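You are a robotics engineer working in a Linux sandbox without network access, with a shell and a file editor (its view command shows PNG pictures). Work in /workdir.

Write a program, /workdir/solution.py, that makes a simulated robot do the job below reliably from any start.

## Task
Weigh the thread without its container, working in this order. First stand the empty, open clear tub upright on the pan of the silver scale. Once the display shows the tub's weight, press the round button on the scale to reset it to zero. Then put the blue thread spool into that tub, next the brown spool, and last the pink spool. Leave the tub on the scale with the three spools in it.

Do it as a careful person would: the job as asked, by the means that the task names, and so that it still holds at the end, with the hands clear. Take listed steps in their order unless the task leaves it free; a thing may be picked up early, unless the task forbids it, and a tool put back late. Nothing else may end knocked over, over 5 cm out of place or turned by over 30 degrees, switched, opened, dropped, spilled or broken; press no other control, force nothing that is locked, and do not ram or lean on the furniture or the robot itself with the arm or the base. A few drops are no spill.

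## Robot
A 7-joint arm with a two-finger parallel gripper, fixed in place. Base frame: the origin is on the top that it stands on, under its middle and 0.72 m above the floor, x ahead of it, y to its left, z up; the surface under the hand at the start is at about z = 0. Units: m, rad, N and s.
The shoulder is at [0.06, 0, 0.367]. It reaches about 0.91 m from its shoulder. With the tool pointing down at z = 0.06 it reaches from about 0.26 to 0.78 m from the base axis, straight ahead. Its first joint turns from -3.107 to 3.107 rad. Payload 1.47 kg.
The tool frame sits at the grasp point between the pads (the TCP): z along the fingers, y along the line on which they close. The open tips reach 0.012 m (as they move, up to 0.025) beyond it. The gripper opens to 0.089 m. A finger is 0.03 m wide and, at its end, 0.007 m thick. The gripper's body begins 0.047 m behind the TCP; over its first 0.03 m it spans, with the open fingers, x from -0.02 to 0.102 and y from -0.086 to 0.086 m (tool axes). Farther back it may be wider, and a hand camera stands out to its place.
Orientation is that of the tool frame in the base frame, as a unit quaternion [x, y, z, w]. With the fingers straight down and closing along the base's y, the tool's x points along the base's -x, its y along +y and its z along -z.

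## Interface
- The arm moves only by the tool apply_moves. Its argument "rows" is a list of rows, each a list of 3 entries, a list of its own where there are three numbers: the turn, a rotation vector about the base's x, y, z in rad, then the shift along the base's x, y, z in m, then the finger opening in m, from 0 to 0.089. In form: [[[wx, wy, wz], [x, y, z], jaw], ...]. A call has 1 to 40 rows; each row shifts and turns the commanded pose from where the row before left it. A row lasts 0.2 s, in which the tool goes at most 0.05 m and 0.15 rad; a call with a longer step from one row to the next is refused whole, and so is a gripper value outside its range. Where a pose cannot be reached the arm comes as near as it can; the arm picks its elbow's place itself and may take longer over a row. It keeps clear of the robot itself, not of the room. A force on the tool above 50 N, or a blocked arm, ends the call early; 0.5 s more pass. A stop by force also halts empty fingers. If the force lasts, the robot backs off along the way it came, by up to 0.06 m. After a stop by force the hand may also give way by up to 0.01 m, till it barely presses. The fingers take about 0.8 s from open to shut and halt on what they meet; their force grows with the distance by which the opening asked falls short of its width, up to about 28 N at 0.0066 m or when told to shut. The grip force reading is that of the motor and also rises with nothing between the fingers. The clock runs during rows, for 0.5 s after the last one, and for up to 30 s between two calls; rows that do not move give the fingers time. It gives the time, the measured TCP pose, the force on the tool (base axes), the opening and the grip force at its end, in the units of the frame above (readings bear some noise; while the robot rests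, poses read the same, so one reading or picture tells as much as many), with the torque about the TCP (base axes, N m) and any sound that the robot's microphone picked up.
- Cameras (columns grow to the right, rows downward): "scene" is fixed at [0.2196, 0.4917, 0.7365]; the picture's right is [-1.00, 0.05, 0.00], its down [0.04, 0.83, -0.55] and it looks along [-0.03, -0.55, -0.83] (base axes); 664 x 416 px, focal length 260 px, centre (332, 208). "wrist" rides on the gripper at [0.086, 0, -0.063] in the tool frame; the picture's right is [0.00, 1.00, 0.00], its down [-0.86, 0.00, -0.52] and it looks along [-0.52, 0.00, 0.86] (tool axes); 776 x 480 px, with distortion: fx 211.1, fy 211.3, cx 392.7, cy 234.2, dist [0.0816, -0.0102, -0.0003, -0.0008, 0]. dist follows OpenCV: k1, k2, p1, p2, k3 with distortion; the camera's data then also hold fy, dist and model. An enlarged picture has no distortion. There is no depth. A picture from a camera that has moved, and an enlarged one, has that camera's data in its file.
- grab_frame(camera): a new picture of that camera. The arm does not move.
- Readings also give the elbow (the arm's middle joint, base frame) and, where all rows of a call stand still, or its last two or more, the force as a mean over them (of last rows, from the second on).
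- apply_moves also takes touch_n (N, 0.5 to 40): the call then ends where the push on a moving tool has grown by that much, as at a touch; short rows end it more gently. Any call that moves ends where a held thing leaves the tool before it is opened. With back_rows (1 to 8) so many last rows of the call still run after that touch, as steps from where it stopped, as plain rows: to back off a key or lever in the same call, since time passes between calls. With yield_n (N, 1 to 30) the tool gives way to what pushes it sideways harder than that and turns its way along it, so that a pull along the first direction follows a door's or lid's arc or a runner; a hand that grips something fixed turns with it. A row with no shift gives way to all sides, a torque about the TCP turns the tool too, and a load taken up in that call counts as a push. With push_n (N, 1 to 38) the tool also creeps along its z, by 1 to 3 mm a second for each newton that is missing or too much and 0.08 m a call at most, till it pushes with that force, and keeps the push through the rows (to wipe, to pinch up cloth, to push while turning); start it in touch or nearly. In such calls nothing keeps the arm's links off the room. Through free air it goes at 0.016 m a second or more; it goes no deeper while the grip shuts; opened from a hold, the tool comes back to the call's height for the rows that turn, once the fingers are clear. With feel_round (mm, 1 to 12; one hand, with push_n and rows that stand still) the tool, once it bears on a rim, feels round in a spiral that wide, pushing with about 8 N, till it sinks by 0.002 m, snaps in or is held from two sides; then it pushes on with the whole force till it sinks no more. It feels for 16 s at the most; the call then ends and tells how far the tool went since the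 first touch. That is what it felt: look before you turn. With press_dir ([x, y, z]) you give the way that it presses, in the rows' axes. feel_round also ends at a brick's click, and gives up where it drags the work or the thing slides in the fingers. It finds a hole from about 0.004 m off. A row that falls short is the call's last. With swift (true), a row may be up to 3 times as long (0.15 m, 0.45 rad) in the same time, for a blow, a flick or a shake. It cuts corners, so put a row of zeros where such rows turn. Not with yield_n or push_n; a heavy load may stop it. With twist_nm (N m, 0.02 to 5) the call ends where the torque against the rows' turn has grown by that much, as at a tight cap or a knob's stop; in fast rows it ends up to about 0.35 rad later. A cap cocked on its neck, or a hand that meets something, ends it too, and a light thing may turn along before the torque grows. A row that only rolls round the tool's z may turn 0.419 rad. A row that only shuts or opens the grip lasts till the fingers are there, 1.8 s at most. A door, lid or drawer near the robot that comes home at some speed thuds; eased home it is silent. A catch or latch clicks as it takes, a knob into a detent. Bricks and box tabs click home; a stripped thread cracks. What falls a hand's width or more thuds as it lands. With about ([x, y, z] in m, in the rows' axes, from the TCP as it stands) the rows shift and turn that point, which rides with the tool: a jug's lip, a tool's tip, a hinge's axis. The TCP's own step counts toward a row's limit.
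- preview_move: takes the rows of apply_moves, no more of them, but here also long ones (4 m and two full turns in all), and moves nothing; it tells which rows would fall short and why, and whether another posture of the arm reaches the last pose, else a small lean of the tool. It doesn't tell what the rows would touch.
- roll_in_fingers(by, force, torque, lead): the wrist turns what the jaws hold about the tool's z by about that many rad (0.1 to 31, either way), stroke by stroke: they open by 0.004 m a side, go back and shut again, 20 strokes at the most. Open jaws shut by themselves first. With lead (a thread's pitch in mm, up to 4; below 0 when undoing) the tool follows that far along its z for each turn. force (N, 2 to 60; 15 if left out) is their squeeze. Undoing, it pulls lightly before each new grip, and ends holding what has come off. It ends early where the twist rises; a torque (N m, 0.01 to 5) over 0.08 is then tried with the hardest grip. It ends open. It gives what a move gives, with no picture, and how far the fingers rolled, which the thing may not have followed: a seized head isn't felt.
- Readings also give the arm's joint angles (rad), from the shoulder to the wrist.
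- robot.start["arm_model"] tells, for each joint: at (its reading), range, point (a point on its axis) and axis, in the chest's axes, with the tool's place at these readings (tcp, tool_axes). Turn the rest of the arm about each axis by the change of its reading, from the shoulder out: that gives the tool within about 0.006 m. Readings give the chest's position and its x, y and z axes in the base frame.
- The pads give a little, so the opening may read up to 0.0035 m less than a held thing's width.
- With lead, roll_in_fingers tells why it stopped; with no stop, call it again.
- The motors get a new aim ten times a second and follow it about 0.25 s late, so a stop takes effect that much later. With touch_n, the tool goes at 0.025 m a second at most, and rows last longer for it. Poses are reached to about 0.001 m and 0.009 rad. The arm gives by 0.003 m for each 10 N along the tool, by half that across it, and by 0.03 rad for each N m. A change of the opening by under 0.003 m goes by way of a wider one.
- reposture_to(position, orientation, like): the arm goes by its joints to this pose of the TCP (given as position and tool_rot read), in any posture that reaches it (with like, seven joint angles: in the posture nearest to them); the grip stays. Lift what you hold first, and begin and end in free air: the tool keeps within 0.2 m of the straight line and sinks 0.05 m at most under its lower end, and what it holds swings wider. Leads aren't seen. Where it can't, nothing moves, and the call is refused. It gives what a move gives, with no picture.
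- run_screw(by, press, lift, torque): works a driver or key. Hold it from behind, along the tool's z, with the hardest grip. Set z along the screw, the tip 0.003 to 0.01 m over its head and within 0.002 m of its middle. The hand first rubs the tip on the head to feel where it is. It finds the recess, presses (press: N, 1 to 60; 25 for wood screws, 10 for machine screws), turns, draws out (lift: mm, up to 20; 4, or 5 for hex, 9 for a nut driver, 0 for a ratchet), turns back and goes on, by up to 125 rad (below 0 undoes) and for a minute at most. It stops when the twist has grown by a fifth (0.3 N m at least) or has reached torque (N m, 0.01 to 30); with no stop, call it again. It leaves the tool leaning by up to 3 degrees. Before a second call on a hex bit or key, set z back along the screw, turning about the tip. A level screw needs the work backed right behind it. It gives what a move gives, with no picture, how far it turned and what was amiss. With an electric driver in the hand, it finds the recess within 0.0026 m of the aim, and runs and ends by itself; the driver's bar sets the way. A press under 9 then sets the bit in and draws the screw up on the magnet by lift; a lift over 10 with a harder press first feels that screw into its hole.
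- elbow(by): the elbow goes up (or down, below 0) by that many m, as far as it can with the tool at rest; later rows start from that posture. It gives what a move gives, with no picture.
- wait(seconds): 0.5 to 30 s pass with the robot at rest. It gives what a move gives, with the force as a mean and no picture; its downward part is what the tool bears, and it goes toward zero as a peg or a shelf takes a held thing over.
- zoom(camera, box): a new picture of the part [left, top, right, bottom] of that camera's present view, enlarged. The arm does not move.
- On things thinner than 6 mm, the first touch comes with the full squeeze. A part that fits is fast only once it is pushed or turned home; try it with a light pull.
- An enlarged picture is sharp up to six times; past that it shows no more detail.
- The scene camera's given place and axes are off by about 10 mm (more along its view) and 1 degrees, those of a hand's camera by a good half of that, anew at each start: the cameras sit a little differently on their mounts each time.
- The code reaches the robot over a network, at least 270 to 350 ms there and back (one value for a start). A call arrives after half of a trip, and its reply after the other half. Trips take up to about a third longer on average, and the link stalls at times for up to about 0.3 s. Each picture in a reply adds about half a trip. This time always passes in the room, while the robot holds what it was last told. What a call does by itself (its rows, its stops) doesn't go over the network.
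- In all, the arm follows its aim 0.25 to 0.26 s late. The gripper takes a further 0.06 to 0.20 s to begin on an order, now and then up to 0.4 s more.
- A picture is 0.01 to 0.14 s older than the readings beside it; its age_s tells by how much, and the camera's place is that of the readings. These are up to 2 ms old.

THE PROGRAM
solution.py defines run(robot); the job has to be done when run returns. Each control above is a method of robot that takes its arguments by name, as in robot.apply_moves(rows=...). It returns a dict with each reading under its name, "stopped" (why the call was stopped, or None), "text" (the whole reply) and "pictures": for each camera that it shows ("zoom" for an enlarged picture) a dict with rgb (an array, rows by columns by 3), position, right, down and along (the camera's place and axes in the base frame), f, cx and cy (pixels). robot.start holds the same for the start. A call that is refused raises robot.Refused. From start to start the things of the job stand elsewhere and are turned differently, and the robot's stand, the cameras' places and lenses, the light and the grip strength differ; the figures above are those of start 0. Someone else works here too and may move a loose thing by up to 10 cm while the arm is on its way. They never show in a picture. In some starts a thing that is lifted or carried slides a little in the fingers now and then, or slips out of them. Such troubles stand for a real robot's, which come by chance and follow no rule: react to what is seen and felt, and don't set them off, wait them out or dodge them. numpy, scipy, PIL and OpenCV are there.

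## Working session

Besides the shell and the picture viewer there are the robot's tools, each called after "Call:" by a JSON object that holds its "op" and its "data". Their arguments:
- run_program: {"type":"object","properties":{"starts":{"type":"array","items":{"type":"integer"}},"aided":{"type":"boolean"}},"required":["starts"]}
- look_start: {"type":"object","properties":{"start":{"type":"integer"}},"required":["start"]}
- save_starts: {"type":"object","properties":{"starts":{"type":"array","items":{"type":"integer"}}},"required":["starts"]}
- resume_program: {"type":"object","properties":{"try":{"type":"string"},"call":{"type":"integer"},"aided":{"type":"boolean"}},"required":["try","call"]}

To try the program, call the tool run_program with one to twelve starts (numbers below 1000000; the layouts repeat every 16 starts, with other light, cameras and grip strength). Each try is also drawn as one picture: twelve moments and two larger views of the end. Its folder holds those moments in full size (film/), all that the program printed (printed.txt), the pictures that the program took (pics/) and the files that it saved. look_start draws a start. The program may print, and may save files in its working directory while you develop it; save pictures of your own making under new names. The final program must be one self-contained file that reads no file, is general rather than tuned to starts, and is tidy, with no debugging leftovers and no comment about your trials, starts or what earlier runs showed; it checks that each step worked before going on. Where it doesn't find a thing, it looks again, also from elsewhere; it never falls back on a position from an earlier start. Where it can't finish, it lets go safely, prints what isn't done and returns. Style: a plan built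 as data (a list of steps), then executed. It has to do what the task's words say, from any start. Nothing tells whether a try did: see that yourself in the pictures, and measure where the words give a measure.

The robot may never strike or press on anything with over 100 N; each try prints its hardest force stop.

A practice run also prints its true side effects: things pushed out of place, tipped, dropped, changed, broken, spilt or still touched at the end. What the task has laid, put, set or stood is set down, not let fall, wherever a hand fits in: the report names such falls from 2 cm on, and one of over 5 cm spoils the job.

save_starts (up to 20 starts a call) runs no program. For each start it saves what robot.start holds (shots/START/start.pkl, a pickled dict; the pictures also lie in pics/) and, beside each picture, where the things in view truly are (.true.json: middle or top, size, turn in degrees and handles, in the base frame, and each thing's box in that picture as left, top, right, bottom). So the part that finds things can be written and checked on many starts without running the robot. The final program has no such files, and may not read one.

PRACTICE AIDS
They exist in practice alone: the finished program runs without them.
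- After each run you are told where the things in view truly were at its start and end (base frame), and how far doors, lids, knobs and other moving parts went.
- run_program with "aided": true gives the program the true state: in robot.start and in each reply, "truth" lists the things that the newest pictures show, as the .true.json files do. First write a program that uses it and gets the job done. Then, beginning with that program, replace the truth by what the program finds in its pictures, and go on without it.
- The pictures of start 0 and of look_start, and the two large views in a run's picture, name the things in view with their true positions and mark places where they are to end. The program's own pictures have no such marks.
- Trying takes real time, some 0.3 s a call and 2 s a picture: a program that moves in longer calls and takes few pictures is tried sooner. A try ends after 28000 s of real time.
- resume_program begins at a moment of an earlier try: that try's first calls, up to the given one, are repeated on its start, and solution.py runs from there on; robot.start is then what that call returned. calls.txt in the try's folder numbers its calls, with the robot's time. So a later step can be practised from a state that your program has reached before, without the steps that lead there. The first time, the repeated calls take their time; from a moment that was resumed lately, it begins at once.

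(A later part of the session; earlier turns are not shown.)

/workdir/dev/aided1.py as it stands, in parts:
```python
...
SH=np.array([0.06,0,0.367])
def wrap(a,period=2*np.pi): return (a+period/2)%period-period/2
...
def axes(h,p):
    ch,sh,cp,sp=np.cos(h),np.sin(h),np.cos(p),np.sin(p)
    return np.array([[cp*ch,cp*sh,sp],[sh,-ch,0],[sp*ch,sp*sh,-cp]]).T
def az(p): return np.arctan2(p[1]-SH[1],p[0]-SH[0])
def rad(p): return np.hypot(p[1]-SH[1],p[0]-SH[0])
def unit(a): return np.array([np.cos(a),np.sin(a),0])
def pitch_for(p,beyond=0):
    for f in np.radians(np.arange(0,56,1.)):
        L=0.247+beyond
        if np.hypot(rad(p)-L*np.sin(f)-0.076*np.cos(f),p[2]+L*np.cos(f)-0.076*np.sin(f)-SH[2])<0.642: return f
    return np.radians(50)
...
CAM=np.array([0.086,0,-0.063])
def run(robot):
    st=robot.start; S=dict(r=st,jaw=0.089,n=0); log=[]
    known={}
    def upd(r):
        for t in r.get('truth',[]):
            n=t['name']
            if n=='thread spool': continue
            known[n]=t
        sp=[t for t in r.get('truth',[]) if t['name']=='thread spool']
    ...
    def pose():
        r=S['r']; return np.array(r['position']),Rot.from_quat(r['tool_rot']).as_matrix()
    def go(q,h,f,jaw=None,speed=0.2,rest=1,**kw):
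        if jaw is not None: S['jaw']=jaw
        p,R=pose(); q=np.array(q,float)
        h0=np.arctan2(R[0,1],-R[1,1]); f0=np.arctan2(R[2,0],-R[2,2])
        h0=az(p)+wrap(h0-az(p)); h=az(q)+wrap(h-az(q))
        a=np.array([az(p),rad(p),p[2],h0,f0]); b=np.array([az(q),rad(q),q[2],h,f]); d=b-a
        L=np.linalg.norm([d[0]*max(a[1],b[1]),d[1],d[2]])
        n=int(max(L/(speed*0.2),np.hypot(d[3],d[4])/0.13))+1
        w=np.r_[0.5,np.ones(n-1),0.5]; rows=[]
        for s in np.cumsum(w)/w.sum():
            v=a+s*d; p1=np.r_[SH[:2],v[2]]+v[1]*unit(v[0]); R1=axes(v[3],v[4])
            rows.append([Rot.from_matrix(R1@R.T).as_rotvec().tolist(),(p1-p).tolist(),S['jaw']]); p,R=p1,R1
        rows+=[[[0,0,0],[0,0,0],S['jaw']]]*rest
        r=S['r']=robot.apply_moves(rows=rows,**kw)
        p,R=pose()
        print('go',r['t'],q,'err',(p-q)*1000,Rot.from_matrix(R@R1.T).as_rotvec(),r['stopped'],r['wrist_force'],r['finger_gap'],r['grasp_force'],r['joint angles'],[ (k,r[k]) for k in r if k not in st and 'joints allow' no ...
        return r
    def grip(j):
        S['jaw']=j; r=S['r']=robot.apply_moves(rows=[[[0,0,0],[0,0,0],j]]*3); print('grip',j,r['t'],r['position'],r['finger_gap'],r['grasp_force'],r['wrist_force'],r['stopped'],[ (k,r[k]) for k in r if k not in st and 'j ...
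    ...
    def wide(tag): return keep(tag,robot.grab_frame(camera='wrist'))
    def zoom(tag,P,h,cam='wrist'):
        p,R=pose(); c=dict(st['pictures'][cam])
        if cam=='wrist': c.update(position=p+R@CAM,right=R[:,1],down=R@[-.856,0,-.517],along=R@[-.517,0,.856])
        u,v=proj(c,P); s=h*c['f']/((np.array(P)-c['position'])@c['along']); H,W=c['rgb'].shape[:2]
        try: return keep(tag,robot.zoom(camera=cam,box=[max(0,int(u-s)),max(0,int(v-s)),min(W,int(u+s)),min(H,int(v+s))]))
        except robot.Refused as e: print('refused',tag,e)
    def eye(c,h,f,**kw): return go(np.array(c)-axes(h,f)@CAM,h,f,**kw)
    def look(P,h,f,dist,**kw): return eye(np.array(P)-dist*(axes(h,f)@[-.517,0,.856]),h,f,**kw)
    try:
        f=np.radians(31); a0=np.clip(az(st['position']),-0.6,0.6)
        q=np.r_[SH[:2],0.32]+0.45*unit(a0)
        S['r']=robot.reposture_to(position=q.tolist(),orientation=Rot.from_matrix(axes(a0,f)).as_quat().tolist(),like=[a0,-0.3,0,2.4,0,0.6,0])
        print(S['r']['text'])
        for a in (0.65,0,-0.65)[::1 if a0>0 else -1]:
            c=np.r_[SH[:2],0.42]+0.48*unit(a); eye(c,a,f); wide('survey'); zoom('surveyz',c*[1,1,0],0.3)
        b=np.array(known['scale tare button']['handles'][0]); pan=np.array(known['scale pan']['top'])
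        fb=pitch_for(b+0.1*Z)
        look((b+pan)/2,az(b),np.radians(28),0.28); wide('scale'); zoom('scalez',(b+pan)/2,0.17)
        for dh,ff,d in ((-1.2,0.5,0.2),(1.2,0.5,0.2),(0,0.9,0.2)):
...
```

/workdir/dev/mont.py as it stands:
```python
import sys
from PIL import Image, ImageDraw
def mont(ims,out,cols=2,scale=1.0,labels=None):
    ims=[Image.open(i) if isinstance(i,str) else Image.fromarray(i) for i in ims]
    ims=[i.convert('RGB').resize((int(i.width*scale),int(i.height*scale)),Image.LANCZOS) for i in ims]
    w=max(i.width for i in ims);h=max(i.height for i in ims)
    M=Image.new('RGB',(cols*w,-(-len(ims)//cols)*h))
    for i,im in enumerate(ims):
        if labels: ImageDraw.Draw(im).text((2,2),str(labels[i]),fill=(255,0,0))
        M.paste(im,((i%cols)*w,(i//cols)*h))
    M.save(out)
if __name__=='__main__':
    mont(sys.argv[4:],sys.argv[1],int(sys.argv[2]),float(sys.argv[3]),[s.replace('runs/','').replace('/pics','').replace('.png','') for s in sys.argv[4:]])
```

Call:
{"op": "run_program", "data": {"starts": [13,7], "aided": true}}

```text
start 13: the program ran to its end; ended at 160 s after 104 calls; force stops 0; side effects: none; picture: runs/003_start13/film.png
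truly, at the start (base frame, m): sorting tub middle [0.332, -0.141, 0.02], turned 14.0 degrees; scale pan top [0.333, 0.245, 0.018], turned 48.0 degrees; scale tare button middle [0.447, 0.217, 0.019], slid to -0.0 (shut 0.0, open 0.002); thread spool middle [0.516, 0.153, 0.022], turned 6.0 degrees; thread spool middle [0.605, 0.247, 0.022], turned -38.0 degrees; thread spool middle [0.448, 0.058, 0.022], turned 14.0 degrees; shirt button tub lid middle [0.255, 0.085, 0.039], turned 53.0 degrees; sorting tub lid middle [0.205, -0.028, 0.004], turned 129.0 degrees; shirt button tub middle [0.255, 0.085, 0.02], turned 53.0 degrees
truly, at the end (base frame, m): sorting tub middle [0.338, 0.243, 0.038], turned 132.0 degrees; scale pan top [0.333, 0.245, 0.018], turned 48.0 degrees; scale tare button middle [0.447, 0.217, 0.019], slid to -0.0 (shut 0.0, open 0.002); thread spool middle [0.507, 0.154, 0.014], turned 35.0 degrees; thread spool middle [0.315, 0.222, 0.042], turned -20.0 degrees; thread spool middle [0.36, 0.263, 0.042], turned 47.0 degrees; scale middle [0.347, 0.233, 0.009], turned 48.0 degrees; shirt button tub lid middle [0.255, 0.085, 0.039], turned 53.0 degrees; 11 mm shirt button middle [0.253, 0.107, 0.004], turned 135.0 degrees; shirt button tub middle [0.255, 0.085, 0.02], turned 53.0 degrees; 11 mm shirt button middle [0.263, 0.095, 0.004], turned 94.0 degrees; 11 mm shirt button middle [0.242, 0.097, 0.004], turned 103.0 degrees; 11 mm shirt button middle [0.276, 0.083, 0.004], turned 94.0 degrees; 11 mm shirt button middle [0.256, 0.084, 0.004], turned 111.0 degrees; 11 mm shirt button middle [0.233, 0.086, 0.004], turned 48.0 degrees; 11 mm shirt button middle [0.265, 0.073, 0.004], turned 127.0 degrees
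truly, parts that move: scale tare button slides from 0 (shut) to 2 (open) mm: -0 at the start, -0 to 1.4 on the way, -0 at the end
0365 0.1 [-0.2, -0.1, -0.6] None [('mean force', [-0.15, -0.09, 0.1])]
go 127.4 [0.3144 0.2226 0.136 ] err [ 0.0512 -0.1952  0.4   ] [0.     0.     0.0016] None [-0.4, -0.1, 0.4] 0.0365 0.0 [-1.112, 0.073, 1.798, 2.721, -0.169, 0.442, 0.106] []
grip 0.089 129.6 [0.3147, 0.2225, 0.1364] 0.089 0.1 [-0.1, 0.3, -0.7] None [('mean force', [0.38, 0.17, 0.01])]
go 132.6 [0.448 0.058 0.126] err [ 0.3 -1.1 -0.1] [0.0015 0.0061 0.0038] None [0.0, -0.1, 0.1] 0.0602 0.1 [-1.864, -0.367, 2.077, 2.496, 0.637, 0.56, -0.471] []
go 135.1 [0.448 0.058 0.086] err [ 0.   1.1 -0.7] [-0.0035 -0.0063 -0.0062] None [0.8, 0.3, 0.3] 0.0602 0.0 [-2.021, -0.483, 2.286, 2.471, 0.845, 0.48, -0.602] []
go 137.8 [0.448 0.058 0.046] err [-0.2  0.3  0.2] [ 0.0041 -0.0017  0.0018] None [0.2, 0.4, 0.6] 0.0602 0.1 [-2.159, -0.595, 2.45, 2.423, 1.028, 0.435, -0.75] []
grip 0.018 139.6 [0.4477, 0.0583, 0.0464] 0.0277 17.4 [0.0, -0.3, -0.5] None [('mean force', [-0.06, 0.11, 0.53])]
go 142.2 [0.448 0.058 0.121] err [ 0.3 -0.2  0.2] [0.0037 0.0043 0.0018] None [-0.3, -0.6, -0.5] 0.0277 17.6 [-1.892, -0.375, 2.112, 2.494, 0.658, 0.548, -0.483] []
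go 145.9 [0.3586 0.2624 0.121 ] err [-1.1512 -0.2048 -0.5   ] [ 0.0007 -0.0019 -0.0029] None [-0.9, -0.6, -0.4] 0.0277 17.3 [-1.463, -0.316, 2.246, 2.498, 0.529, 0.499, -0.394] []
go 149.9 [0.3586 0.2624 0.06  ] err [0.4488 0.4952 6.1   ] [ 0.0007 -0.0019 -0.0029] stopped in row 4: the force on the tool changed by as much as was asked; the commanded pose now lies on the row's line, as far along as the tool got [-0.2, -0.1, -0.4] 0.0277 17.3 [-1.674, -0.485, 2.508, 2.447, 0.782, 0.401, -0.579] [('stopped in row 4', "the force on the tool changed by as much as was asked; the commanded pose now lies on the row's line, as far along as the tool got")]
grip 0.036 151.6 [0.3591, 0.263, 0.0661] 0.0363 0.0 [-1.2, 0.4, -0.3] None [('mean force', [0.0, -0.13, 0.03])]
go 154.2 [0.3586 0.2624 0.136 ] err [-0.1512  0.0952  0.2   ] [ 0.0007 -0.0019 -0.0029] None [1.1, -0.2, -0.3] 0.0363 0.0 [-1.391, -0.267, 2.159, 2.499, 0.445, 0.532, -0.332] []
grip 0.089 156.3 [0.3585, 0.2625, 0.136] 0.0889 0.0 [0.1, -0.3, 0.0] None [('mean force', [0.0, 0.01, -0.06])]
go 159.7 [0.2683 0.1827 0.1657] err [ 34.0069  30.6736 -11.742 ] [-0.227   0.2525  0.0063] None [0.6, 0.0, 0.4] 0.0889 0.1 [-2.201, 0.052, 2.929, 3.157, 0.023, -0.525, -0.028] [('out of reach, approached as far as the arm can', 'row 6 (row 6: joint 4 at its end (1 is at the shoulder); short by 0.018 m and 0.122 rad)')]

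start 7: the program crashed; ended at 56 s after 37 calls; force stops 0; side effects: sorting tub is still touched; picture: runs/003_start7/film.png
truly, at the start (base frame, m): sorting tub middle [0.309, 0.084, 0.02], turned -55.0 degrees; scale pan top [0.709, 0.338, 0.018], turned 3.0 degrees; scale tare button middle [0.769, 0.237, 0.019], slid to -0.0 (shut 0.0, open 0.002); thread spool middle [0.82, 0.134, 0.022], turned -73.0 degrees; thread spool middle [0.896, 0.076, 0.022], turned -166.0 degrees; thread spool middle [0.634, 0.037, 0.022], turned 57.0 degrees
truly, at the end (base frame, m): sorting tub middle [0.6, 0.252, 0.079], turned -60.0 degrees; scale pan top [0.709, 0.338, 0.018], turned 3.0 degrees; scale tare button middle [0.769, 0.237, 0.019], slid to -0.0 (shut 0.0, open 0.002); thread spool middle [0.82, 0.134, 0.022], turned -73.0 degrees; thread spool middle [0.896, 0.076, 0.022], turned -166.0 degrees; thread spool middle [0.634, 0.037, 0.022], turned 57.0 degrees; shirt button tub lid middle [0.54, 0.28, 0.039], turned 8.0 degrees; 11 mm shirt button middle [0.554, 0.264, 0.004], turned 49.0 degrees; shirt button tub middle [0.54, 0.28, 0.02], turned 8.0 degrees; 11 mm shirt button middle [0.553, 0.281, 0.004], turned 49.0 degrees; 11 mm shirt button middle [0.539, 0.264, 0.004], turned 82.0 degrees; 11 mm shirt button middle [0.554, 0.297, 0.004], turned 90.0 degrees; 11 mm shirt button middle [0.541, 0.278, 0.004], turned 66.0 degrees; 11 mm shirt button middle [0.526, 0.262, 0.004], turned 4.0 degrees; 11 mm shirt button middle [0.539, 0.298, 0.004], turned 58.0 degrees; 11 mm shirt button middle [0.527, 0.281, 0.004], turned 0.0 degrees
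truly, parts that move: scale tare button slides from 0 (shut) to 2 (open) mm: -0 at the start, -0 to -0 on the way, -0 at the end; third left notions cabinet drawer slides from 0 (shut) to 125 (open) mm: 0 at the start, 0 to 0 on the way, 0 at the end; bottom left notions cabinet drawer slides from 0 (shut) to 125 (open) mm: 0 at the start, 0 to 0 on the way, 0 at the end; second left notions cabinet drawer slides from 0 (shut) to 125 (open) mm: 0 at the start, 0 to 0 on the way, 0 at the end
72] []
go 37.3 [0.293  0.0786 0.1472] err [13.3264  6.7065  0.4658] [-0.0018  0.0034  0.0048] None [1.0, 0.3, -0.5] 0.0889 0.0 [0.323, -0.372, -0.407, 3.161, -1.138, 0.009, 0.724] [('out of reach, approached as far as the arm can', "row 9 (row 9: the arm would meet the robot's body; short by 0.016 m and 0.017 rad)")]
go 39.5 [0.309 0.084 0.09 ] err [ 1.4 -1.6  0.3] [0.003  0.0021 0.0056] None [0.6, 0.5, -0.7] 0.0889 0.0 [1.548, -0.035, -1.269, 3.03, -0.016, 0.04, -0.323] []
go 42.8 [0.309 0.084 0.07 ] err [-0.6  1.5 -0.1] [-0.0007 -0.0052  0.0008] None [0.3, 0.8, 0.9] 0.0889 0.2 [0.74, 0.168, -0.119, 2.882, 1.307, 0.016, -1.293] []
go 45.2 [0.309 0.084 0.035] err [ 0.6  0.3 -0.7] [ 0.0014  0.0017 -0.0008] None [0.3, -0.4, -0.1] 0.0889 0.0 [0.703, 0.384, -0.103, 2.69, 1.946, 0.044, -1.948] []
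grip 0.074 47.0 [0.3094, 0.084, 0.0356] 0.077 7.2 [-0.3, -0.7, 4.4] None [('mean force', [0.16, 0.02, 3.31])]
go 49.6 [0.309 0.084 0.095] err [ 1.1 -0.4 -0.9] [-0.0056  0.0037  0.0009] None [-0.2, -0.7, -0.2] 0.0764 6.1 [-0.489, 0.361, 1.033, 2.634, 2.203, -0.38, -2.363] []
go 53.6 [0.709 0.338 0.095] err [-109.   -85.3   -0.6] [0.0016 0.0008 0.0361] None [1.1, 0.1, -0.4] 0.0764 6.3 [0.265, 1.501, 1.112, 0.487, 1.998, -1.339, -2.953] [('out of reach, approached as far as the arm can', 'row 10 (row 10: the arm is stretched; short by 0.011 m and 0.0 rad)')]
go 55.2 [0.709 0.338 0.063] err [-108.4  -85.2   32.3] [ 0.0001 -0.0017  0.036 ] None [-1.4, -0.5, -0.9] 0.0764 6.5 [0.279, 1.51, 1.115, 0.454, 1.995, -1.346, -2.969] [('out of reach, approached as far as the arm can', 'row 1 (row 1: the arm is stretched; short by 0.016 m and 0.0 rad)')]
Traceback (most recent call last):
  File "solution.py", line 93, in run
    go(pan+0.045*Z,h,f); go(pan+0.03*Z,h,f,touch_n=2,speed=0.015); grip(0.089); go(pan+0.12*Z,h,f); wide('tubon')
                         ~~^^^^^^^^^^^^^^^^^^^^^^^^^^^^^^^^^^^^^^
  File "solution.py", line 52, in go
    r=S['r']=robot.apply_moves(rows=rows,**kw)
             ~~~~~~~~~~~~~~~~~^^^^^^^^^^^^^^^^
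Refused: the rows must be a list of 1 to 40 entries
```

```bash
cd /workdir; head -c 7500 runs/003_start13/printed.txt | sed -e 's/the force on the tool changed by as much as was asked; the commanded pose now lies on the row.s line, as far along as the tool got/TOUCH/g'; echo; head -20 runs/003_start7/printed.txt | cut -c1-260
```

```text
t: 3.8
position: [0.482, -0.155, 0.3199]
tool_rot: [0.949, -0.167, 0.262, 0.047]
wrist_force: [0.7, 0.0, -0.6]
ft_torque: [0.02, -0.01, 0.04]
finger_gap: 0.0889
grasp_force: 0.1
joint angles: [-0.073, -0.363, -0.304, 2.634, -0.278, 0.325, 0.199]
elbow: [0.0027, -0.0136, 0.6587]
chest position: [-0.0001, -0.0001, 0.3668]
chest axes: [[1.0, 0.0, 0.0], [0.0, 1.0, 0.0], [0.0, 0.0, 1.0]]
go 6.0 [ 0.4093 -0.2655  0.3217] err [0.2334 0.314  0.6948] [ 0.0027 -0.0066  0.001 ] None [0.2, 0.2, 1.1] 0.0889 0.1 [-0.311, -0.419, -0.374, 2.662, -0.361, 0.346, 0.264] []
go 9.9 [0.4987 0.     0.3217] err [-0.131  -0.2     0.2948] [-0.0061 -0.0018 -0.0079] None [-1.1, -0.4, -0.8] 0.0889 0.0 [0.147, -0.401, -0.164, 2.672, -0.19, 0.328, 0.145] []
go 14.0 [0.4093 0.2655 0.3217] err [ 0.6334  0.186  -0.1052] [-0.0028  0.0009  0.0068] None [0.1, 0.2, -0.1] 0.0889 0.0 [0.644, -0.393, 0.005, 2.67, 0.014, 0.323, -0.019] []
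go 17.2 [0.3629 0.2158 0.2031] err [-0.6046 -0.207  -0.2853] [ 0.0052  0.0061 -0.0032] None [0.4, -0.1, -0.8] 0.0889 0.1 [0.41, -0.271, 0.229, 2.967, -0.068, -0.044, 0.208] []
go 21.7 [0.4187 0.2403 0.1243] err [-0.2452 -0.5704 -0.8964] [-0.0062  0.0014 -0.0037] None [0.2, -0.2, 0.6] 0.0889 0.1 [-1.178, -0.695, 2.035, 2.443, 0.278, 0.405, 1.388] []
go 27.2 [0.4521 0.1808 0.1243] err [ 0.0834  0.2445 -0.7964] [ 0.0003 -0.      0.003 ] None [0.2, -0.4, 0.8] 0.0889 0.1 [-2.55, -0.784, 2.484, 1.965, -1.934, -1.047, 0.569] []
go 31.1 [0.3825 0.1808 0.1019] err [0.2932 1.0628 0.0119] [ 0.0003  0.0014 -0.0007] None [0.2, 0.3, -1.1] 0.0889 0.1 [-2.269, -0.876, 2.827, 2.885, -0.03, -1.478, 0.288] []
go 32.8 [0.236  0.0767 0.1466] err [123.2274  84.594  -36.9065] [ 0.2023 -0.4051  0.0845] None [0.8, 0.3, 0.2] 0.0889 0.1 [-2.173, -0.78, 2.698, 3.004, -0.113, -1.393, 0.346] [('out of reach, approached as far as the arm can', "row 2 (row 2: the arm would meet the robot's body; short by 0.024 m and 0.07 rad)")]
go 35.4 [ 0.317  -0.1332  0.1472] err [ 60.7161 190.9159 -24.9342] [-0.0505 -0.3073  0.6541] None [0.0, -0.3, 0.0] 0.0889 0.1 [-2.508, -0.424, 2.674, 3.11, -0.154, -1.021, 0.209] [('out of reach, approached as far as the arm can', "row 4 (row 4: the arm would meet the robot's body; short by 0.02 m and 0.07 rad)")]
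go 40.1 [ 0.332 -0.141  0.09 ] err [ 0.2 -0.4  0.2] [-0.0003  0.0028 -0.0005] None [0.2, -0.1, -0.4] 0.0889 0.0 [-2.192, -0.422, 1.932, 2.74, 1.04, 0.461, 0.105] []
go 42.7 [ 0.332 -0.141  0.07 ] err [ 0.1 -0.8 -0.2] [-0.0003  0.0028  0.0023] None [-0.3, -0.5, -0.2] 0.0889 0.0 [-2.349, -0.482, 2.117, 2.705, 1.189, 0.44, -0.005] []
go 45.2 [ 0.332 -0.141  0.035] err [-0.4  0.  -0.2] [ 0.0023 -0.0068 -0.0005] None [-0.4, 0.5, 0.1] 0.0889 0.0 [-2.519, -0.6, 2.321, 2.637, 1.438, 0.433, -0.197] []
grip 0.074 47.6 [0.332, -0.141, 0.0359] 0.0773 5.5 [-1.1, 0.8, 4.2] None [('mean force', [-0.57, 0.48, 2.72])]
go 50.4 [ 0.332 -0.141  0.095] err [-1.1 -0.4 -1.2] [ 0.0003 -0.0028 -0.0018] None [-0.6, 0.3, -0.7] 0.077 4.8 [-2.171, -0.384, 1.901, 2.756, 0.984, 0.44, 0.145] []
go 56.0 [0.333 0.245 0.095] err [-0.3  0.2 -0.3] [-0.0012 -0.0026  0.0032] None [-0.9, 0.0, -0.8] 0.0765 3.7 [-1.587, -0.293, 2.416, 2.597, 0.552, 0.372, -0.405] []
go 58.0 [0.333 0.245 0.063] err [ 1.  -0.3  0.2] [ 0.0014 -0.0037  0.0007] None [-0.1, 0.4, -0.1] 0.0765 4.0 [-1.719, -0.408, 2.583, 2.557, 0.75, 0.309, -0.557] []
go 59.9 [0.333 0.245 0.048] err [0.5 0.5 7.6] [-0.0012 -0.0026  0.0007] stopped in row 5: TOUCH [-0.3, 0.7, 0.4] 0.0765 4.6 [-1.77, -0.428, 2.641, 2.548, 0.768, 0.288, -0.569] [('stopped in row 5', "TOUCH")]
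grip 0.089 61.8 [0.3335, 0.2455, 0.0561] 0.0887 0.0 [-0.9, 0.0, 0.0] None [('mean force', [0.13, 0.01, -0.05])]
go 63.6 [0.333 0.245 0.138] err [-0.6 -0.6 -0.4] [-0.0021  0.0056  0.0007] None [0.4, 0.6, -0.3] 0.0887 0.1 [-1.381, -0.11, 2.14, 2.618, 0.206, 0.478, -0.154] []
go 66.8 [0.447  0.217  0.1255] err [0.4 0.7 0.7] [-0.0009 -0.0044 -0.0017] None [-0.2, -0.1, 1.2] 0.0003 16.3 [-1.77, -0.433, 2.311, 2.318, 0.576, 0.599, -0.412] []
go 69.0 [0.447  0.217  0.0575] err [-0.8 -0.5 -0.7] [0.0053 0.0035 0.0008] None [1.4, -0.1, 0.9] 0.0003 16.6 [-1.955, -0.604, 2.539, 2.276, 0.794, 0.476, -0.574] []
go 72.5 [0.447  0.217  0.0395] err [0.6 1.  4.1] [-0.0019 -0.0005  0.0008] stopped in row 10: TOUCH [1.1, 0.1, 1.8] 0.0003 13.6 [-1.972, -0.648, 2.567, 2.255, 0.829, 0.457, -0.592] [('heard', 'click'), ('stopped in row 10', "TOUCH")]
go 74.4 [0.447  0.217  0.1355] err [ 0.1 -0.5 -1.3] [-0.0019 -0.0005  0.0008] None [0.4, 0.0, 0.5] 0.0003 16.3 [-1.731, -0.421, 2.265, 2.318, 0.564, 0.623, -0.407] []
go 76.8 [0.516 0.153 0.126] err [-0.4  0.2 -0.1] [ 0.0026 -0.0036 -0.0023] None [0.6, -0.3, 0.4] 0.0601 0.0 [-1.984, -0.557, 2.304, 2.168, 0.668, 0.691, -0.466] []
go 79.3 [0.516 0.153 0.086] err [ 0.1 -0.2  0.4] [-0.001   0.0059 -0.0023] None [-0.1, -0.1, 0.0] 0.0601 0.0 [-2.072, -0.646, 2.41, 2.145, 0.752, 0.634, -0.522] []
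go 82.1 [0.516 0.153 0.046] err [0.  0.3 0.2] [-0.0053 -0.0049 -0.0003] None [0.5, 0.0, -0.3] 0.0601 0.0 [-2.126, -0.742, 2.496, 2.117, 0.855, 0.56, -0.586] []
grip 0.018 84.2 [0.5161, 0.1533, 0.0461] 0.0276 15.9 [0.4, 0.4, -0.6] None [('mean force', [0.04, -0.07, -0.05])]
go 87.3 [0.516 0.153 0.121] err [0.8 0.1 0.6] [ 0.0017  0.0023 -0.0003] stopped in row 6: the held thing left the tool; the commanded pose is now the measured one [-0.3, 0.4, -0.2] 0.0181 0.0 [-2.007, -0.565, 2.325, 2.159, 0.668, 0.691, -0.469] [('stopped in row 6', 'the held thing left the tool; the commanded pose is now the measured one')]
go 90.8 [0.336 0.242 0.121] err [-0.3 -0.2  0.1] [ 0.0004  0.0044 -0.001 ] None [-0.1, 0.3, 0.6] 0.0181 0.1 [-1.438, -0.201, 2.218, 2.611, 0.391, 0.44, -0.3] []
go 94.9 [0.336 0.242 0.06 ] err [ 0.2  0.  -0.1] [ 0.0033 -0.003   0.0016] None [-0.4, 0.0, 0.4] 0.0181 0.1 [-1.703, -0.431, 2.567, 2.548, 0.815, 0.318, -0.618] []
grip 0.036 96.8 [0.3361, 0.2419, 0.0599] 0.0359 0.0 [0.1, -1.1, 0.2] None [('mean force', [0.15, -0.26, 0.14])]
go 99.4 [0.336 0.242 0.136] err [ 0.4 -0.3  0.3] [ 0.0033 -0.003   0.0016] None [-0.3, 0.3, 0.5] 0.0359 0.1 [-1.347, -0.127, 2.103, 2.62, 0.248, 0.466, -0.199] []
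grip 0.089 101.4 [0.3365, 0.2417, 0.1362] 0.0886 0.2 [0.1, 0.0, -0.9] None [('mean force', [-0.01, 0.04, -0.15])]
go 104.8 [0.605 0.247 0.126] err [ 0.3 -0.6  0.6] [-0.0028  0.0035 -0.0045] None [0.2, -0.3, -0.5] 0.06 0.1 [-2.129, -0.855, 2.402, 1.632, 0.682, 0.934, -0.4] []
go 107.7 [0.605 0.247 0.086] err [-0.4  0.5 -0.6] [-0.0028  0.0035  0.0038] None [-0.5, 0.3, -0.9] 0.06 0.0 [-2.15, -0.932, 2.442, 1.623, 0.738, 0.873, -0.435] []
go 110.5 [0.605 0.247 0.046] err [-0.8  0.9  0.3] [ 0.0008 -0.0039 -0.0025] None [-0.3, -0.7, -0.7] 0.06 0.0 [-2.185, -0.998, 2.501, 1.607, 0.771, 0.799, -0.443] []
grip 0.018 112.3 [0.6042, 0.2478, 0.0464] 0.027 15.7 [-0.6, -0.1, -0.2] None [('mean force', [-0.03, -0.09, 0.14])]
go 115.0 [0.605 0.247 0.121] err [ 0.1 -0.2 -0.2] [-0.0004  0.002  -0.0025] None [-0.9, -0.1, -0.2] 0.027 16.3 [-2.142, -0.857, 2.424, 1.635, 0.677, 0.916, -0.398] []
go 119.0 [0
t: 4.1
position: [0.4814, -0.158, 0.3206]
tool_rot: [0.948, -0.172, 0.262, 0.047]
wrist_force: [-0.1, -0.3, 0.2]
ft_torque: [0.03, -0.01, 0.02]
finger_gap: 0.0889
grasp_force: 0.0
joint angles: [-0.59, -0.358, 0.253, 2.634, 0.234, 0.323, -0.171]
elbow: [0.0217, 0.041, 0.6564]
chest position: [0.0, -0.0001, 0.3671]
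chest axes: [[1.0, 0.0, 0.0], [0.0, 1.0, 0.0], [0.0, 0.0, 1.0]]
go 6.1 [ 0.4093 -0.2655  0.3217] err [-0.7666  0.314  -0.2052] [-0.0033  0.0015  0.0003] None [-0.2, 0.2, -0.5] 0.0889 0.0 [-0.789, -0.401, 0.154, 2.674, 0.15, 0.326, -0.112] []
go 9.8 [0.4987 0.     0.3217] err [ 0.369   0.     -1.1052] [ 0.0025 -0.0018 -0.0014] None [0.1, -0.6, -0.3] 0.0889 0.0 [-0.307, -0.408, 0.34, 2.663, 0.347, 0.337, -0.25] []
go 13.5 [0.4093 0.2655 0.3217] err [ 0.0334 -0.314   1.2948] [-0.0015 -0.0042 -0.0003] None [0.5, 0.1, -0.1] 0.0889 0.1 [0.195, -0.44, 0.496, 2.651, 0.487, 0.372, -0.356] []
go 17.4 [0.7095 0.2777 0.2031] err [-0.1382 -0.0517 -2.2853] [0.003  0.0041 0.0033] None [-0.7, 1.0, 0.0] 0.0889 0.0 [0.096, 0.712, 0.354, 1.632, -0.599, 0.396, 0.496] []
go 20.9 [0.7086 0.2623 0.1089] err [0.5911 0.0517 0.9343] [ 0.0013 -0.0025  0.0005] None [0.3, 0.4, -1.1] 0.0889 0.0 [0.864, 0.958, -0.503, 1.573, -0.88, 0.349, 1.838] []
go 26.1 [0.736  0.1804 0.1089] err [ 0.3082 -0.4307  1.0343] [-0.0008  0.0012  0.0005] None [-0.2, 0.4, -0.5] 0.0889 0.1 [-0.724, 1.48, 1.141, 1.56, -0.997, 0.401, -0.613] []
go 29.7 [0.7069 0.2162 0.1089] err [ 0.4167  1.264  -2.0657] [-0.0005  0.0013 -0.0023] None [-1.0, 0.0, 0.0] 0.0889 0.0 [0.508, 0.895, -0.302, 1.88, -0.387, -0.452, 0.518] []
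go 32.6 [0.5221 0.2695 0.1466] err [-0.471   0.8586  0.1935] [ 0.002  -0.0057  0.004 ] None [-0.4, 0.8, -0.3] 0.0889 0.1 [0.213, 0.386, 0.262, 2.285, -0.48, 0.145, 0.372] []
go 37.3 [0.293  0.0786 0.1472] err [13.3264  6.7065  0.4658] [-0.0018  0.0034  0.0048] None [1.0, 0.3, -0.5] 0.0889 0.0 [0.323, -0.372, -0.407, 3.161, -1.138, 0.009, 0.724] [('out of reach, approached as far as the arm can', "row 9 (row 9: the arm would meet t
```

View /workdir/runs/003_start13/film.png

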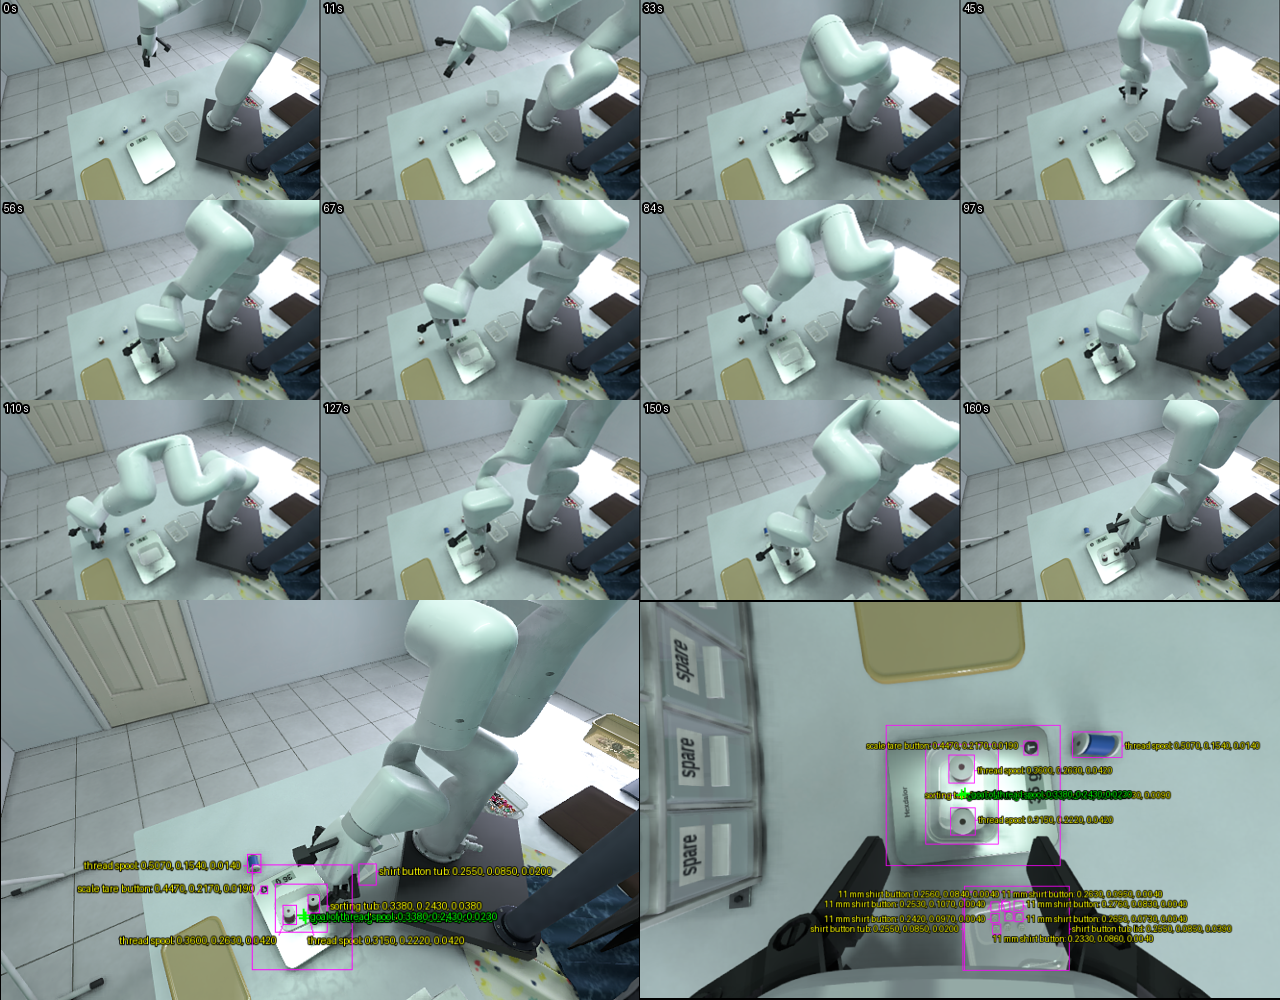

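```bash
cd /workdir; cat > dev/lg.py <<'EOF'
import pickle,cv2,numpy as np,sys,glob
sys.path.insert(0,'/workdir/dev'); sys.path.insert(0,'/workdir')
from mont import mont
np.set_printoptions(precision=4,suppress=True,linewidth=200)
def load(d,tags=None):
    L=pickle.load(open(d+'/log.pkl','rb'))
    for i,e in enumerate(L): e['i']=i
    L=[e for e in L if tags is None or e['tag'] in tags]
    for e in L: e['pic']['rgb']=cv2.imdecode(e['pic']['rgb'],1)
    return L
def tr(e,n): return [t for t in e['truth'] if t['name']==n]
EOF
python3 -c "
import sys; sys.path.insert(0,'dev')
from lg import *
L=load('runs/003_start13')
for e in L: print(e['i'],e['tag'],[(t['centre'],t['yaw'],t['tilt']) for t in tr(e,'sorting tub')],[(t['centre'],t['tilt']) for t in tr(e,'thread spool')] if e['i']>25 else '') if e['i']>14 else 0
S=[e for e in L if e['tag'] in ('side','tubheld','tubhover','disp')][:12]
mont([e['pic']['rgb'] for e in S],'pics/a.png',3,0.66,[str(e['i'])+e['tag'] for e in S])
"
```

```text
15 tubgrip [([0.332, -0.141, 0.02], 14.0, 0)] 
16 tubheld [([0.331, -0.141, 0.078], 14.0, 0)] 
17 side [([0.331, -0.141, 0.078], 14.0, 0)] 
18 tubheld [([0.335, 0.243, 0.081], 132.0, 8)] 
19 tubon [([0.336, 0.242, 0.038], 132.0, 0)] 
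20 disp [([0.336, 0.242, 0.038], 132.0, 0)] 
21 disp [([0.336, 0.242, 0.038], 132.0, 0)] 
22 side [([0.336, 0.242, 0.038], 132.0, 0)] 
23 disp [([0.336, 0.242, 0.038], 132.0, 0)] 
24 spool [([0.336, 0.242, 0.038], 132.0, 0)] 
25 spoolz [([0.336, 0.242, 0.038], 132.0, 0)] 
26 spoolgrip [([0.336, 0.242, 0.038], 132.0, 0)] [([0.516, 0.153, 0.022], 0), ([0.605, 0.247, 0.022], 0), ([0.448, 0.058, 0.022], 0)]
27 spoolheld [([0.336, 0.242, 0.038], 132.0, 0)] [([0.507, 0.154, 0.014], 90), ([0.605, 0.247, 0.022], 0), ([0.448, 0.058, 0.022], 0)]
28 side [([0.336, 0.242, 0.038], 132.0, 0)] [([0.507, 0.154, 0.014], 90), ([0.605, 0.247, 0.022], 0), ([0.448, 0.058, 0.022], 0)]
29 over [([0.336, 0.242, 0.038], 132.0, 0)] [([0.507, 0.154, 0.014], 90), ([0.605, 0.247, 0.022], 0), ([0.448, 0.058, 0.022], 0)]
30 side [([0.336, 0.242, 0.038], 132.0, 0)] [([0.507, 0.154, 0.014], 90), ([0.605, 0.247, 0.022], 0), ([0.448, 0.058, 0.022], 0)]
31 after [([0.336, 0.242, 0.038], 132.0, 0)] [([0.507, 0.154, 0.014], 90), ([0.605, 0.247, 0.022], 0), ([0.448, 0.058, 0.022], 0)]
32 spool [([0.336, 0.242, 0.038], 132.0, 0)] [([0.507, 0.154, 0.014], 90), ([0.605, 0.247, 0.022], 0), ([0.448, 0.058, 0.022], 0)]
33 spoolz [([0.336, 0.242, 0.038], 132.0, 0)] [([0.507, 0.154, 0.014], 90), ([0.605, 0.247, 0.022], 0), ([0.448, 0.058, 0.022], 0)]
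34 spoolgrip [([0.336, 0.242, 0.038], 132.0, 0)] [([0.507, 0.154, 0.014], 90), ([0.604, 0.248, 0.022], 0), ([0.448, 0.058, 0.022], 0)]
35 spoolheld [([0.336, 0.242, 0.038], 132.0, 0)] [([0.507, 0.154, 0.014], 90), ([0.605, 0.247, 0.096], 0), ([0.448, 0.058, 0.022], 0)]
36 side [([0.336, 0.242, 0.038], 132.0, 0)] [([0.507, 0.154, 0.014], 90), ([0.605, 0.246, 0.096], 0), ([0.448, 0.058, 0.022], 0)]
37 over [([0.336, 0.242, 0.038], 132.0, 0)] [([0.507, 0.154, 0.014], 90), ([0.314, 0.223, 0.095], 0), ([0.448, 0.058, 0.022], 0)]
38 side [([0.337, 0.243, 0.038], 132.0, 0)] [([0.507, 0.154, 0.014], 90), ([0.314, 0.221, 0.042], 0), ([0.448, 0.058, 0.022], 0)]
39 after [([0.337, 0.243, 0.038], 132.0, 0)] [([0.507, 0.154, 0.014], 90), ([0.314, 0.221, 0.042], 0), ([0.448, 0.058, 0.022], 0)]
40 spool [([0.337, 0.243, 0.038], 132.0, 0)] [([0.507, 0.154, 0.014], 90), ([0.314, 0.221, 0.042], 0), ([0.448, 0.058, 0.022], 0)]
41 spoolz [([0.337, 0.243, 0.038], 132.0, 0)] [([0.507, 0.154, 0.014], 90), ([0.314, 0.221, 0.042], 0), ([0.448, 0.058, 0.022], 0)]
42 spoolgrip [([0.337, 0.243, 0.038], 132.0, 0)] [([0.507, 0.154, 0.014], 90), ([0.314, 0.221, 0.042], 0), ([0.448, 0.058, 0.022], 0)]
43 spoolheld [([0.337, 0.243, 0.038], 132.0, 0)] [([0.507, 0.154, 0.014], 90), ([0.314, 0.221, 0.042], 0), ([0.449, 0.058, 0.096], 1)]
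44 side [([0.337, 0.243, 0.038], 132.0, 0)] [([0.507, 0.154, 0.014], 90), ([0.314, 0.221, 0.042], 0), ([0.449, 0.058, 0.096], 1)]
45 over [([0.337, 0.243, 0.038], 132.0, 0)] [([0.507, 0.154, 0.014], 90), ([0.314, 0.221, 0.042], 0), ([0.358, 0.262, 0.096], 0)]
46 side [([0.338, 0.243, 0.038], 132.0, 0)] [([0.507, 0.154, 0.014], 90), ([0.315, 0.222, 0.042], 0), ([0.36, 0.263, 0.042], 0)]
47 after [([0.338, 0.243, 0.038], 132.0, 0)] [([0.507, 0.154, 0.014], 90), ([0.315, 0.222, 0.042], 0), ([0.36, 0.263, 0.042], 0)]
48 end [([0.338, 0.243, 0.038], 132.0, 0)] [([0.507, 0.154, 0.014], 90), ([0.315, 0.222, 0.042], 0), ([0.36, 0.263, 0.042], 0)]
```

View /workdir/pics/a.png

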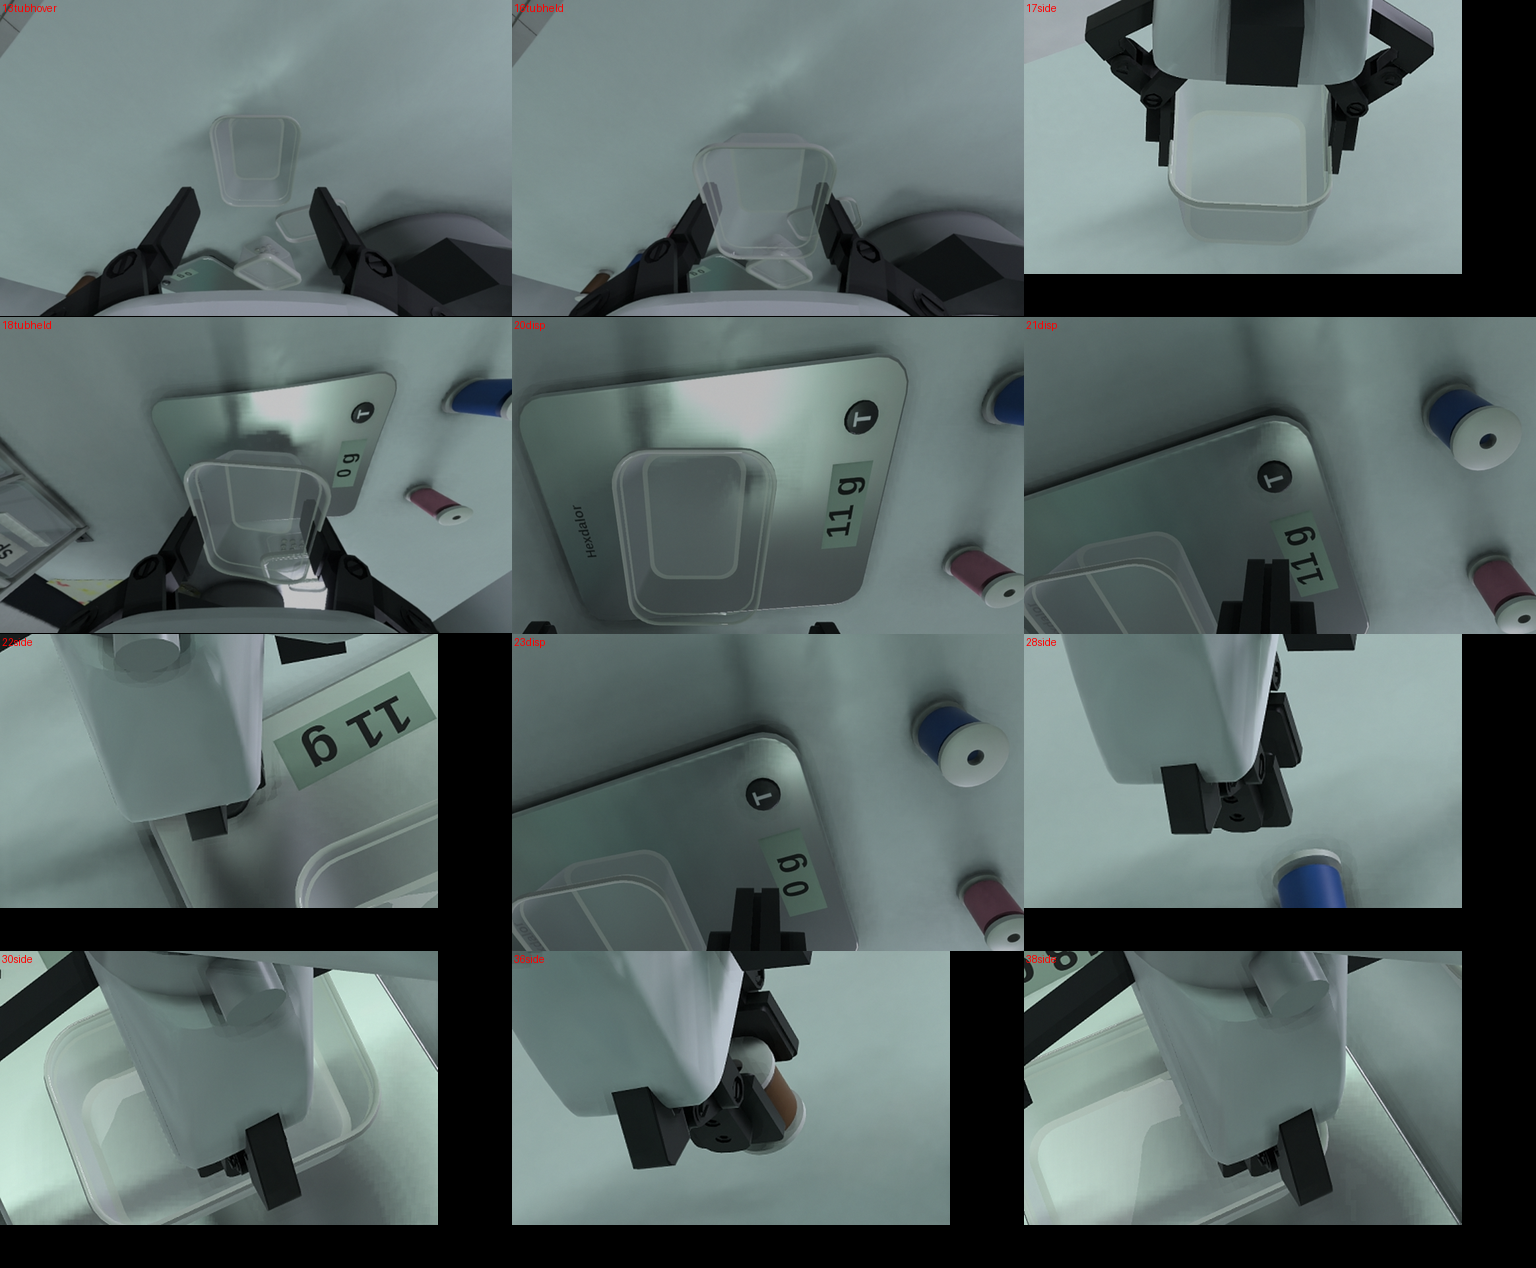

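```bash
cd /workdir; python3 - <<'EOF'
s=open('dev/aided1.py').read()
i=s.index("    try:\n        f=np.radians(31)")
s=s[:i].replace("def run(robot):","OUT=open('out.txt','w')\ndef print(*a): OUT.write(' '.join(str(x)[:110] for x in a)+'\\n'); OUT.flush()\ndef run(robot):").replace("np.hypot(d[3],d[4])/0.13))+1","np.hypot(d[3],d[4])/0.13))+1; n=min(n,37)")+'''    rng=np.random.default_rng(int(st['position'][0]*1e4))
    def tubs(tag):
        t=known['sorting tub']; p,R=pose(); print('TUB',tag,((np.array(t['centre'])-p)@R*1000).round(),t['tilt'],S['r']['finger_gap'],S['r']['grasp_force'])
    try:
        f=np.radians(28); a0=0.6 if az(st['position'])>0.5 else -0.6
        q=np.r_[SH[:2],0.42]+0.55*unit(a0)-axes(a0,f)@CAM
        S['r']=robot.reposture_to(position=q.tolist(),orientation=Rot.from_matrix(axes(a0,f)).as_quat().tolist(),like=[a0,-0.1,0,2.4,0,0.6,0])
        print(S['r']['joint angles'])
        for a in (a0,0,-a0):
            c=np.r_[SH[:2],0.42]+0.55*unit(a); eye(c,a,f); wide('survey'); zoom('surveyz',SH*[1,1,0]+0.42*unit(a),0.24)
        b=np.array(known['scale tare button']['handles'][0]); pan=np.array(known['scale pan']['top'])
        q=(b+pan)/2+0.17*Z; q-=0.02*unit(az(q)); go(q,az(q),pitch_for(q)); zoom('scalez',(b+pan)/2,0.16)
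        for dh,hh,off in ((-1.3,0.09,0),(1.3,0.09,-0.04),(0,0.06,-0.03)):
            q=b+hh*Z+off*unit(az(b)+dh); q-=max(0,rad(q)-0.66)*unit(az(q))
            go(q,az(q)+dh,0); zoom('cal',b,0.08)
        t=np.array(known['shirt button tub lid']['centre']); q=t*[1,1,0]+0.15*Z; q+=max(-0.03,0.3-rad(q))*unit(az(q)); go(q,az(q),0); zoom('closed',t,0.1)
        t=np.array(known['sorting tub']['centre']); q=t*[1,1,0]+0.15*Z; q+=max(-0.03,0.3-rad(q))*unit(az(q)); go(q,az(q),0); zoom('tub',t,0.1)
        if rad(pan)>0.7: pan=pan-0.012*unit(az(pan))
        f=pitch_for(pan+0.035*Z)
        t=known['sorting tub']; c=np.array(t['centre']); h=az(c)+wrap(np.radians(t['yaw'])+np.pi/2-az(c),np.pi)
        go(c*[1,1,0]+0.1*Z,h,f); zoom('tubhoverz',c,0.08)
        t=known['sorting tub']; c=np.array(t['centre']); h=az(c)+wrap(np.radians(t['yaw'])+np.pi/2-az(c),np.pi)
        go(c*[1,1,0]+0.07*Z,h,f)
        jaw=rng.choice([0.074,0.07,0.064]); gz=rng.choice([0.03,0.037]); print('TUB jaw',jaw,gz)
        go(c*[1,1,0]+gz*Z,h,f,touch_n=4); grip(jaw)
        go(c*[1,1,0]+(gz+0.06)*Z,h,f,speed=0.1); zoom('tubheld',pose()[0],0.07); tubs('up')
        h=az(pan); go(pan*[1,1,0]+(gz+0.06)*Z,h,f); zoom('tubheld',pose()[0],0.07); tubs('over')
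        go(pan+(gz+0.012)*Z,h,f); go(pan+(gz-0.005)*Z,h,f,touch_n=2,speed=0.015); grip(0.089); go(pan+0.12*Z,h,f)
        zoom('tubon',pan,0.12); tubs('on')
        for i in rng.permutation(3)[:2]:
            c=np.array(known['spools'][i]['centre']); g=c*[1,1,0]+0.036*Z
            f=pitch_for(g,0.01); h=az(c); zt=axes(h,f)[:,2]
            go(g-0.01*zt+0.08*Z,h,f,jaw=0.06); zoom('spoolz',c,0.06)
        c=np.array(known['spools'][i]['centre']); g=c*[1,1,0]+0.036*Z
        go(g-0.01*zt+0.04*Z,h,f)
        go(g-0.01*zt,h,f,touch_n=4); grip(0.018)
        go(g-0.01*zt+0.075*Z,h,f,speed=0.1); zoom('spoolheld',c+0.075*Z,0.04)
        t=known['sorting tub']; tc=np.array(t['centre']); h=az(tc)+wrap(np.radians(t['yaw'])+np.pi/2-az(tc),np.pi); zt=axes(h,f)[:,2]
        g=tc*[1,1,0]+0.056*Z-0.01*zt
        go(g+0.055*Z,h,f); zoom('over',tc+0.02*Z,0.08)
        go(g-0.006*Z,h,f,touch_n=2); grip(0.036); go(g+0.07*Z,h,f,speed=0.1); grip(0.089); zoom('after',tc+0.02*Z,0.1)
    finally:
        for e in log: e['pic']=dict(e['pic'],rgb=cv2.imencode('.png',e['pic']['rgb'])[1])
        pickle.dump(log,open('log.pkl','wb'))
'''
open('solution.py','w').write(s); open('dev/aided2.py','w').write(s)
EOF
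```

```text
(no output)
```

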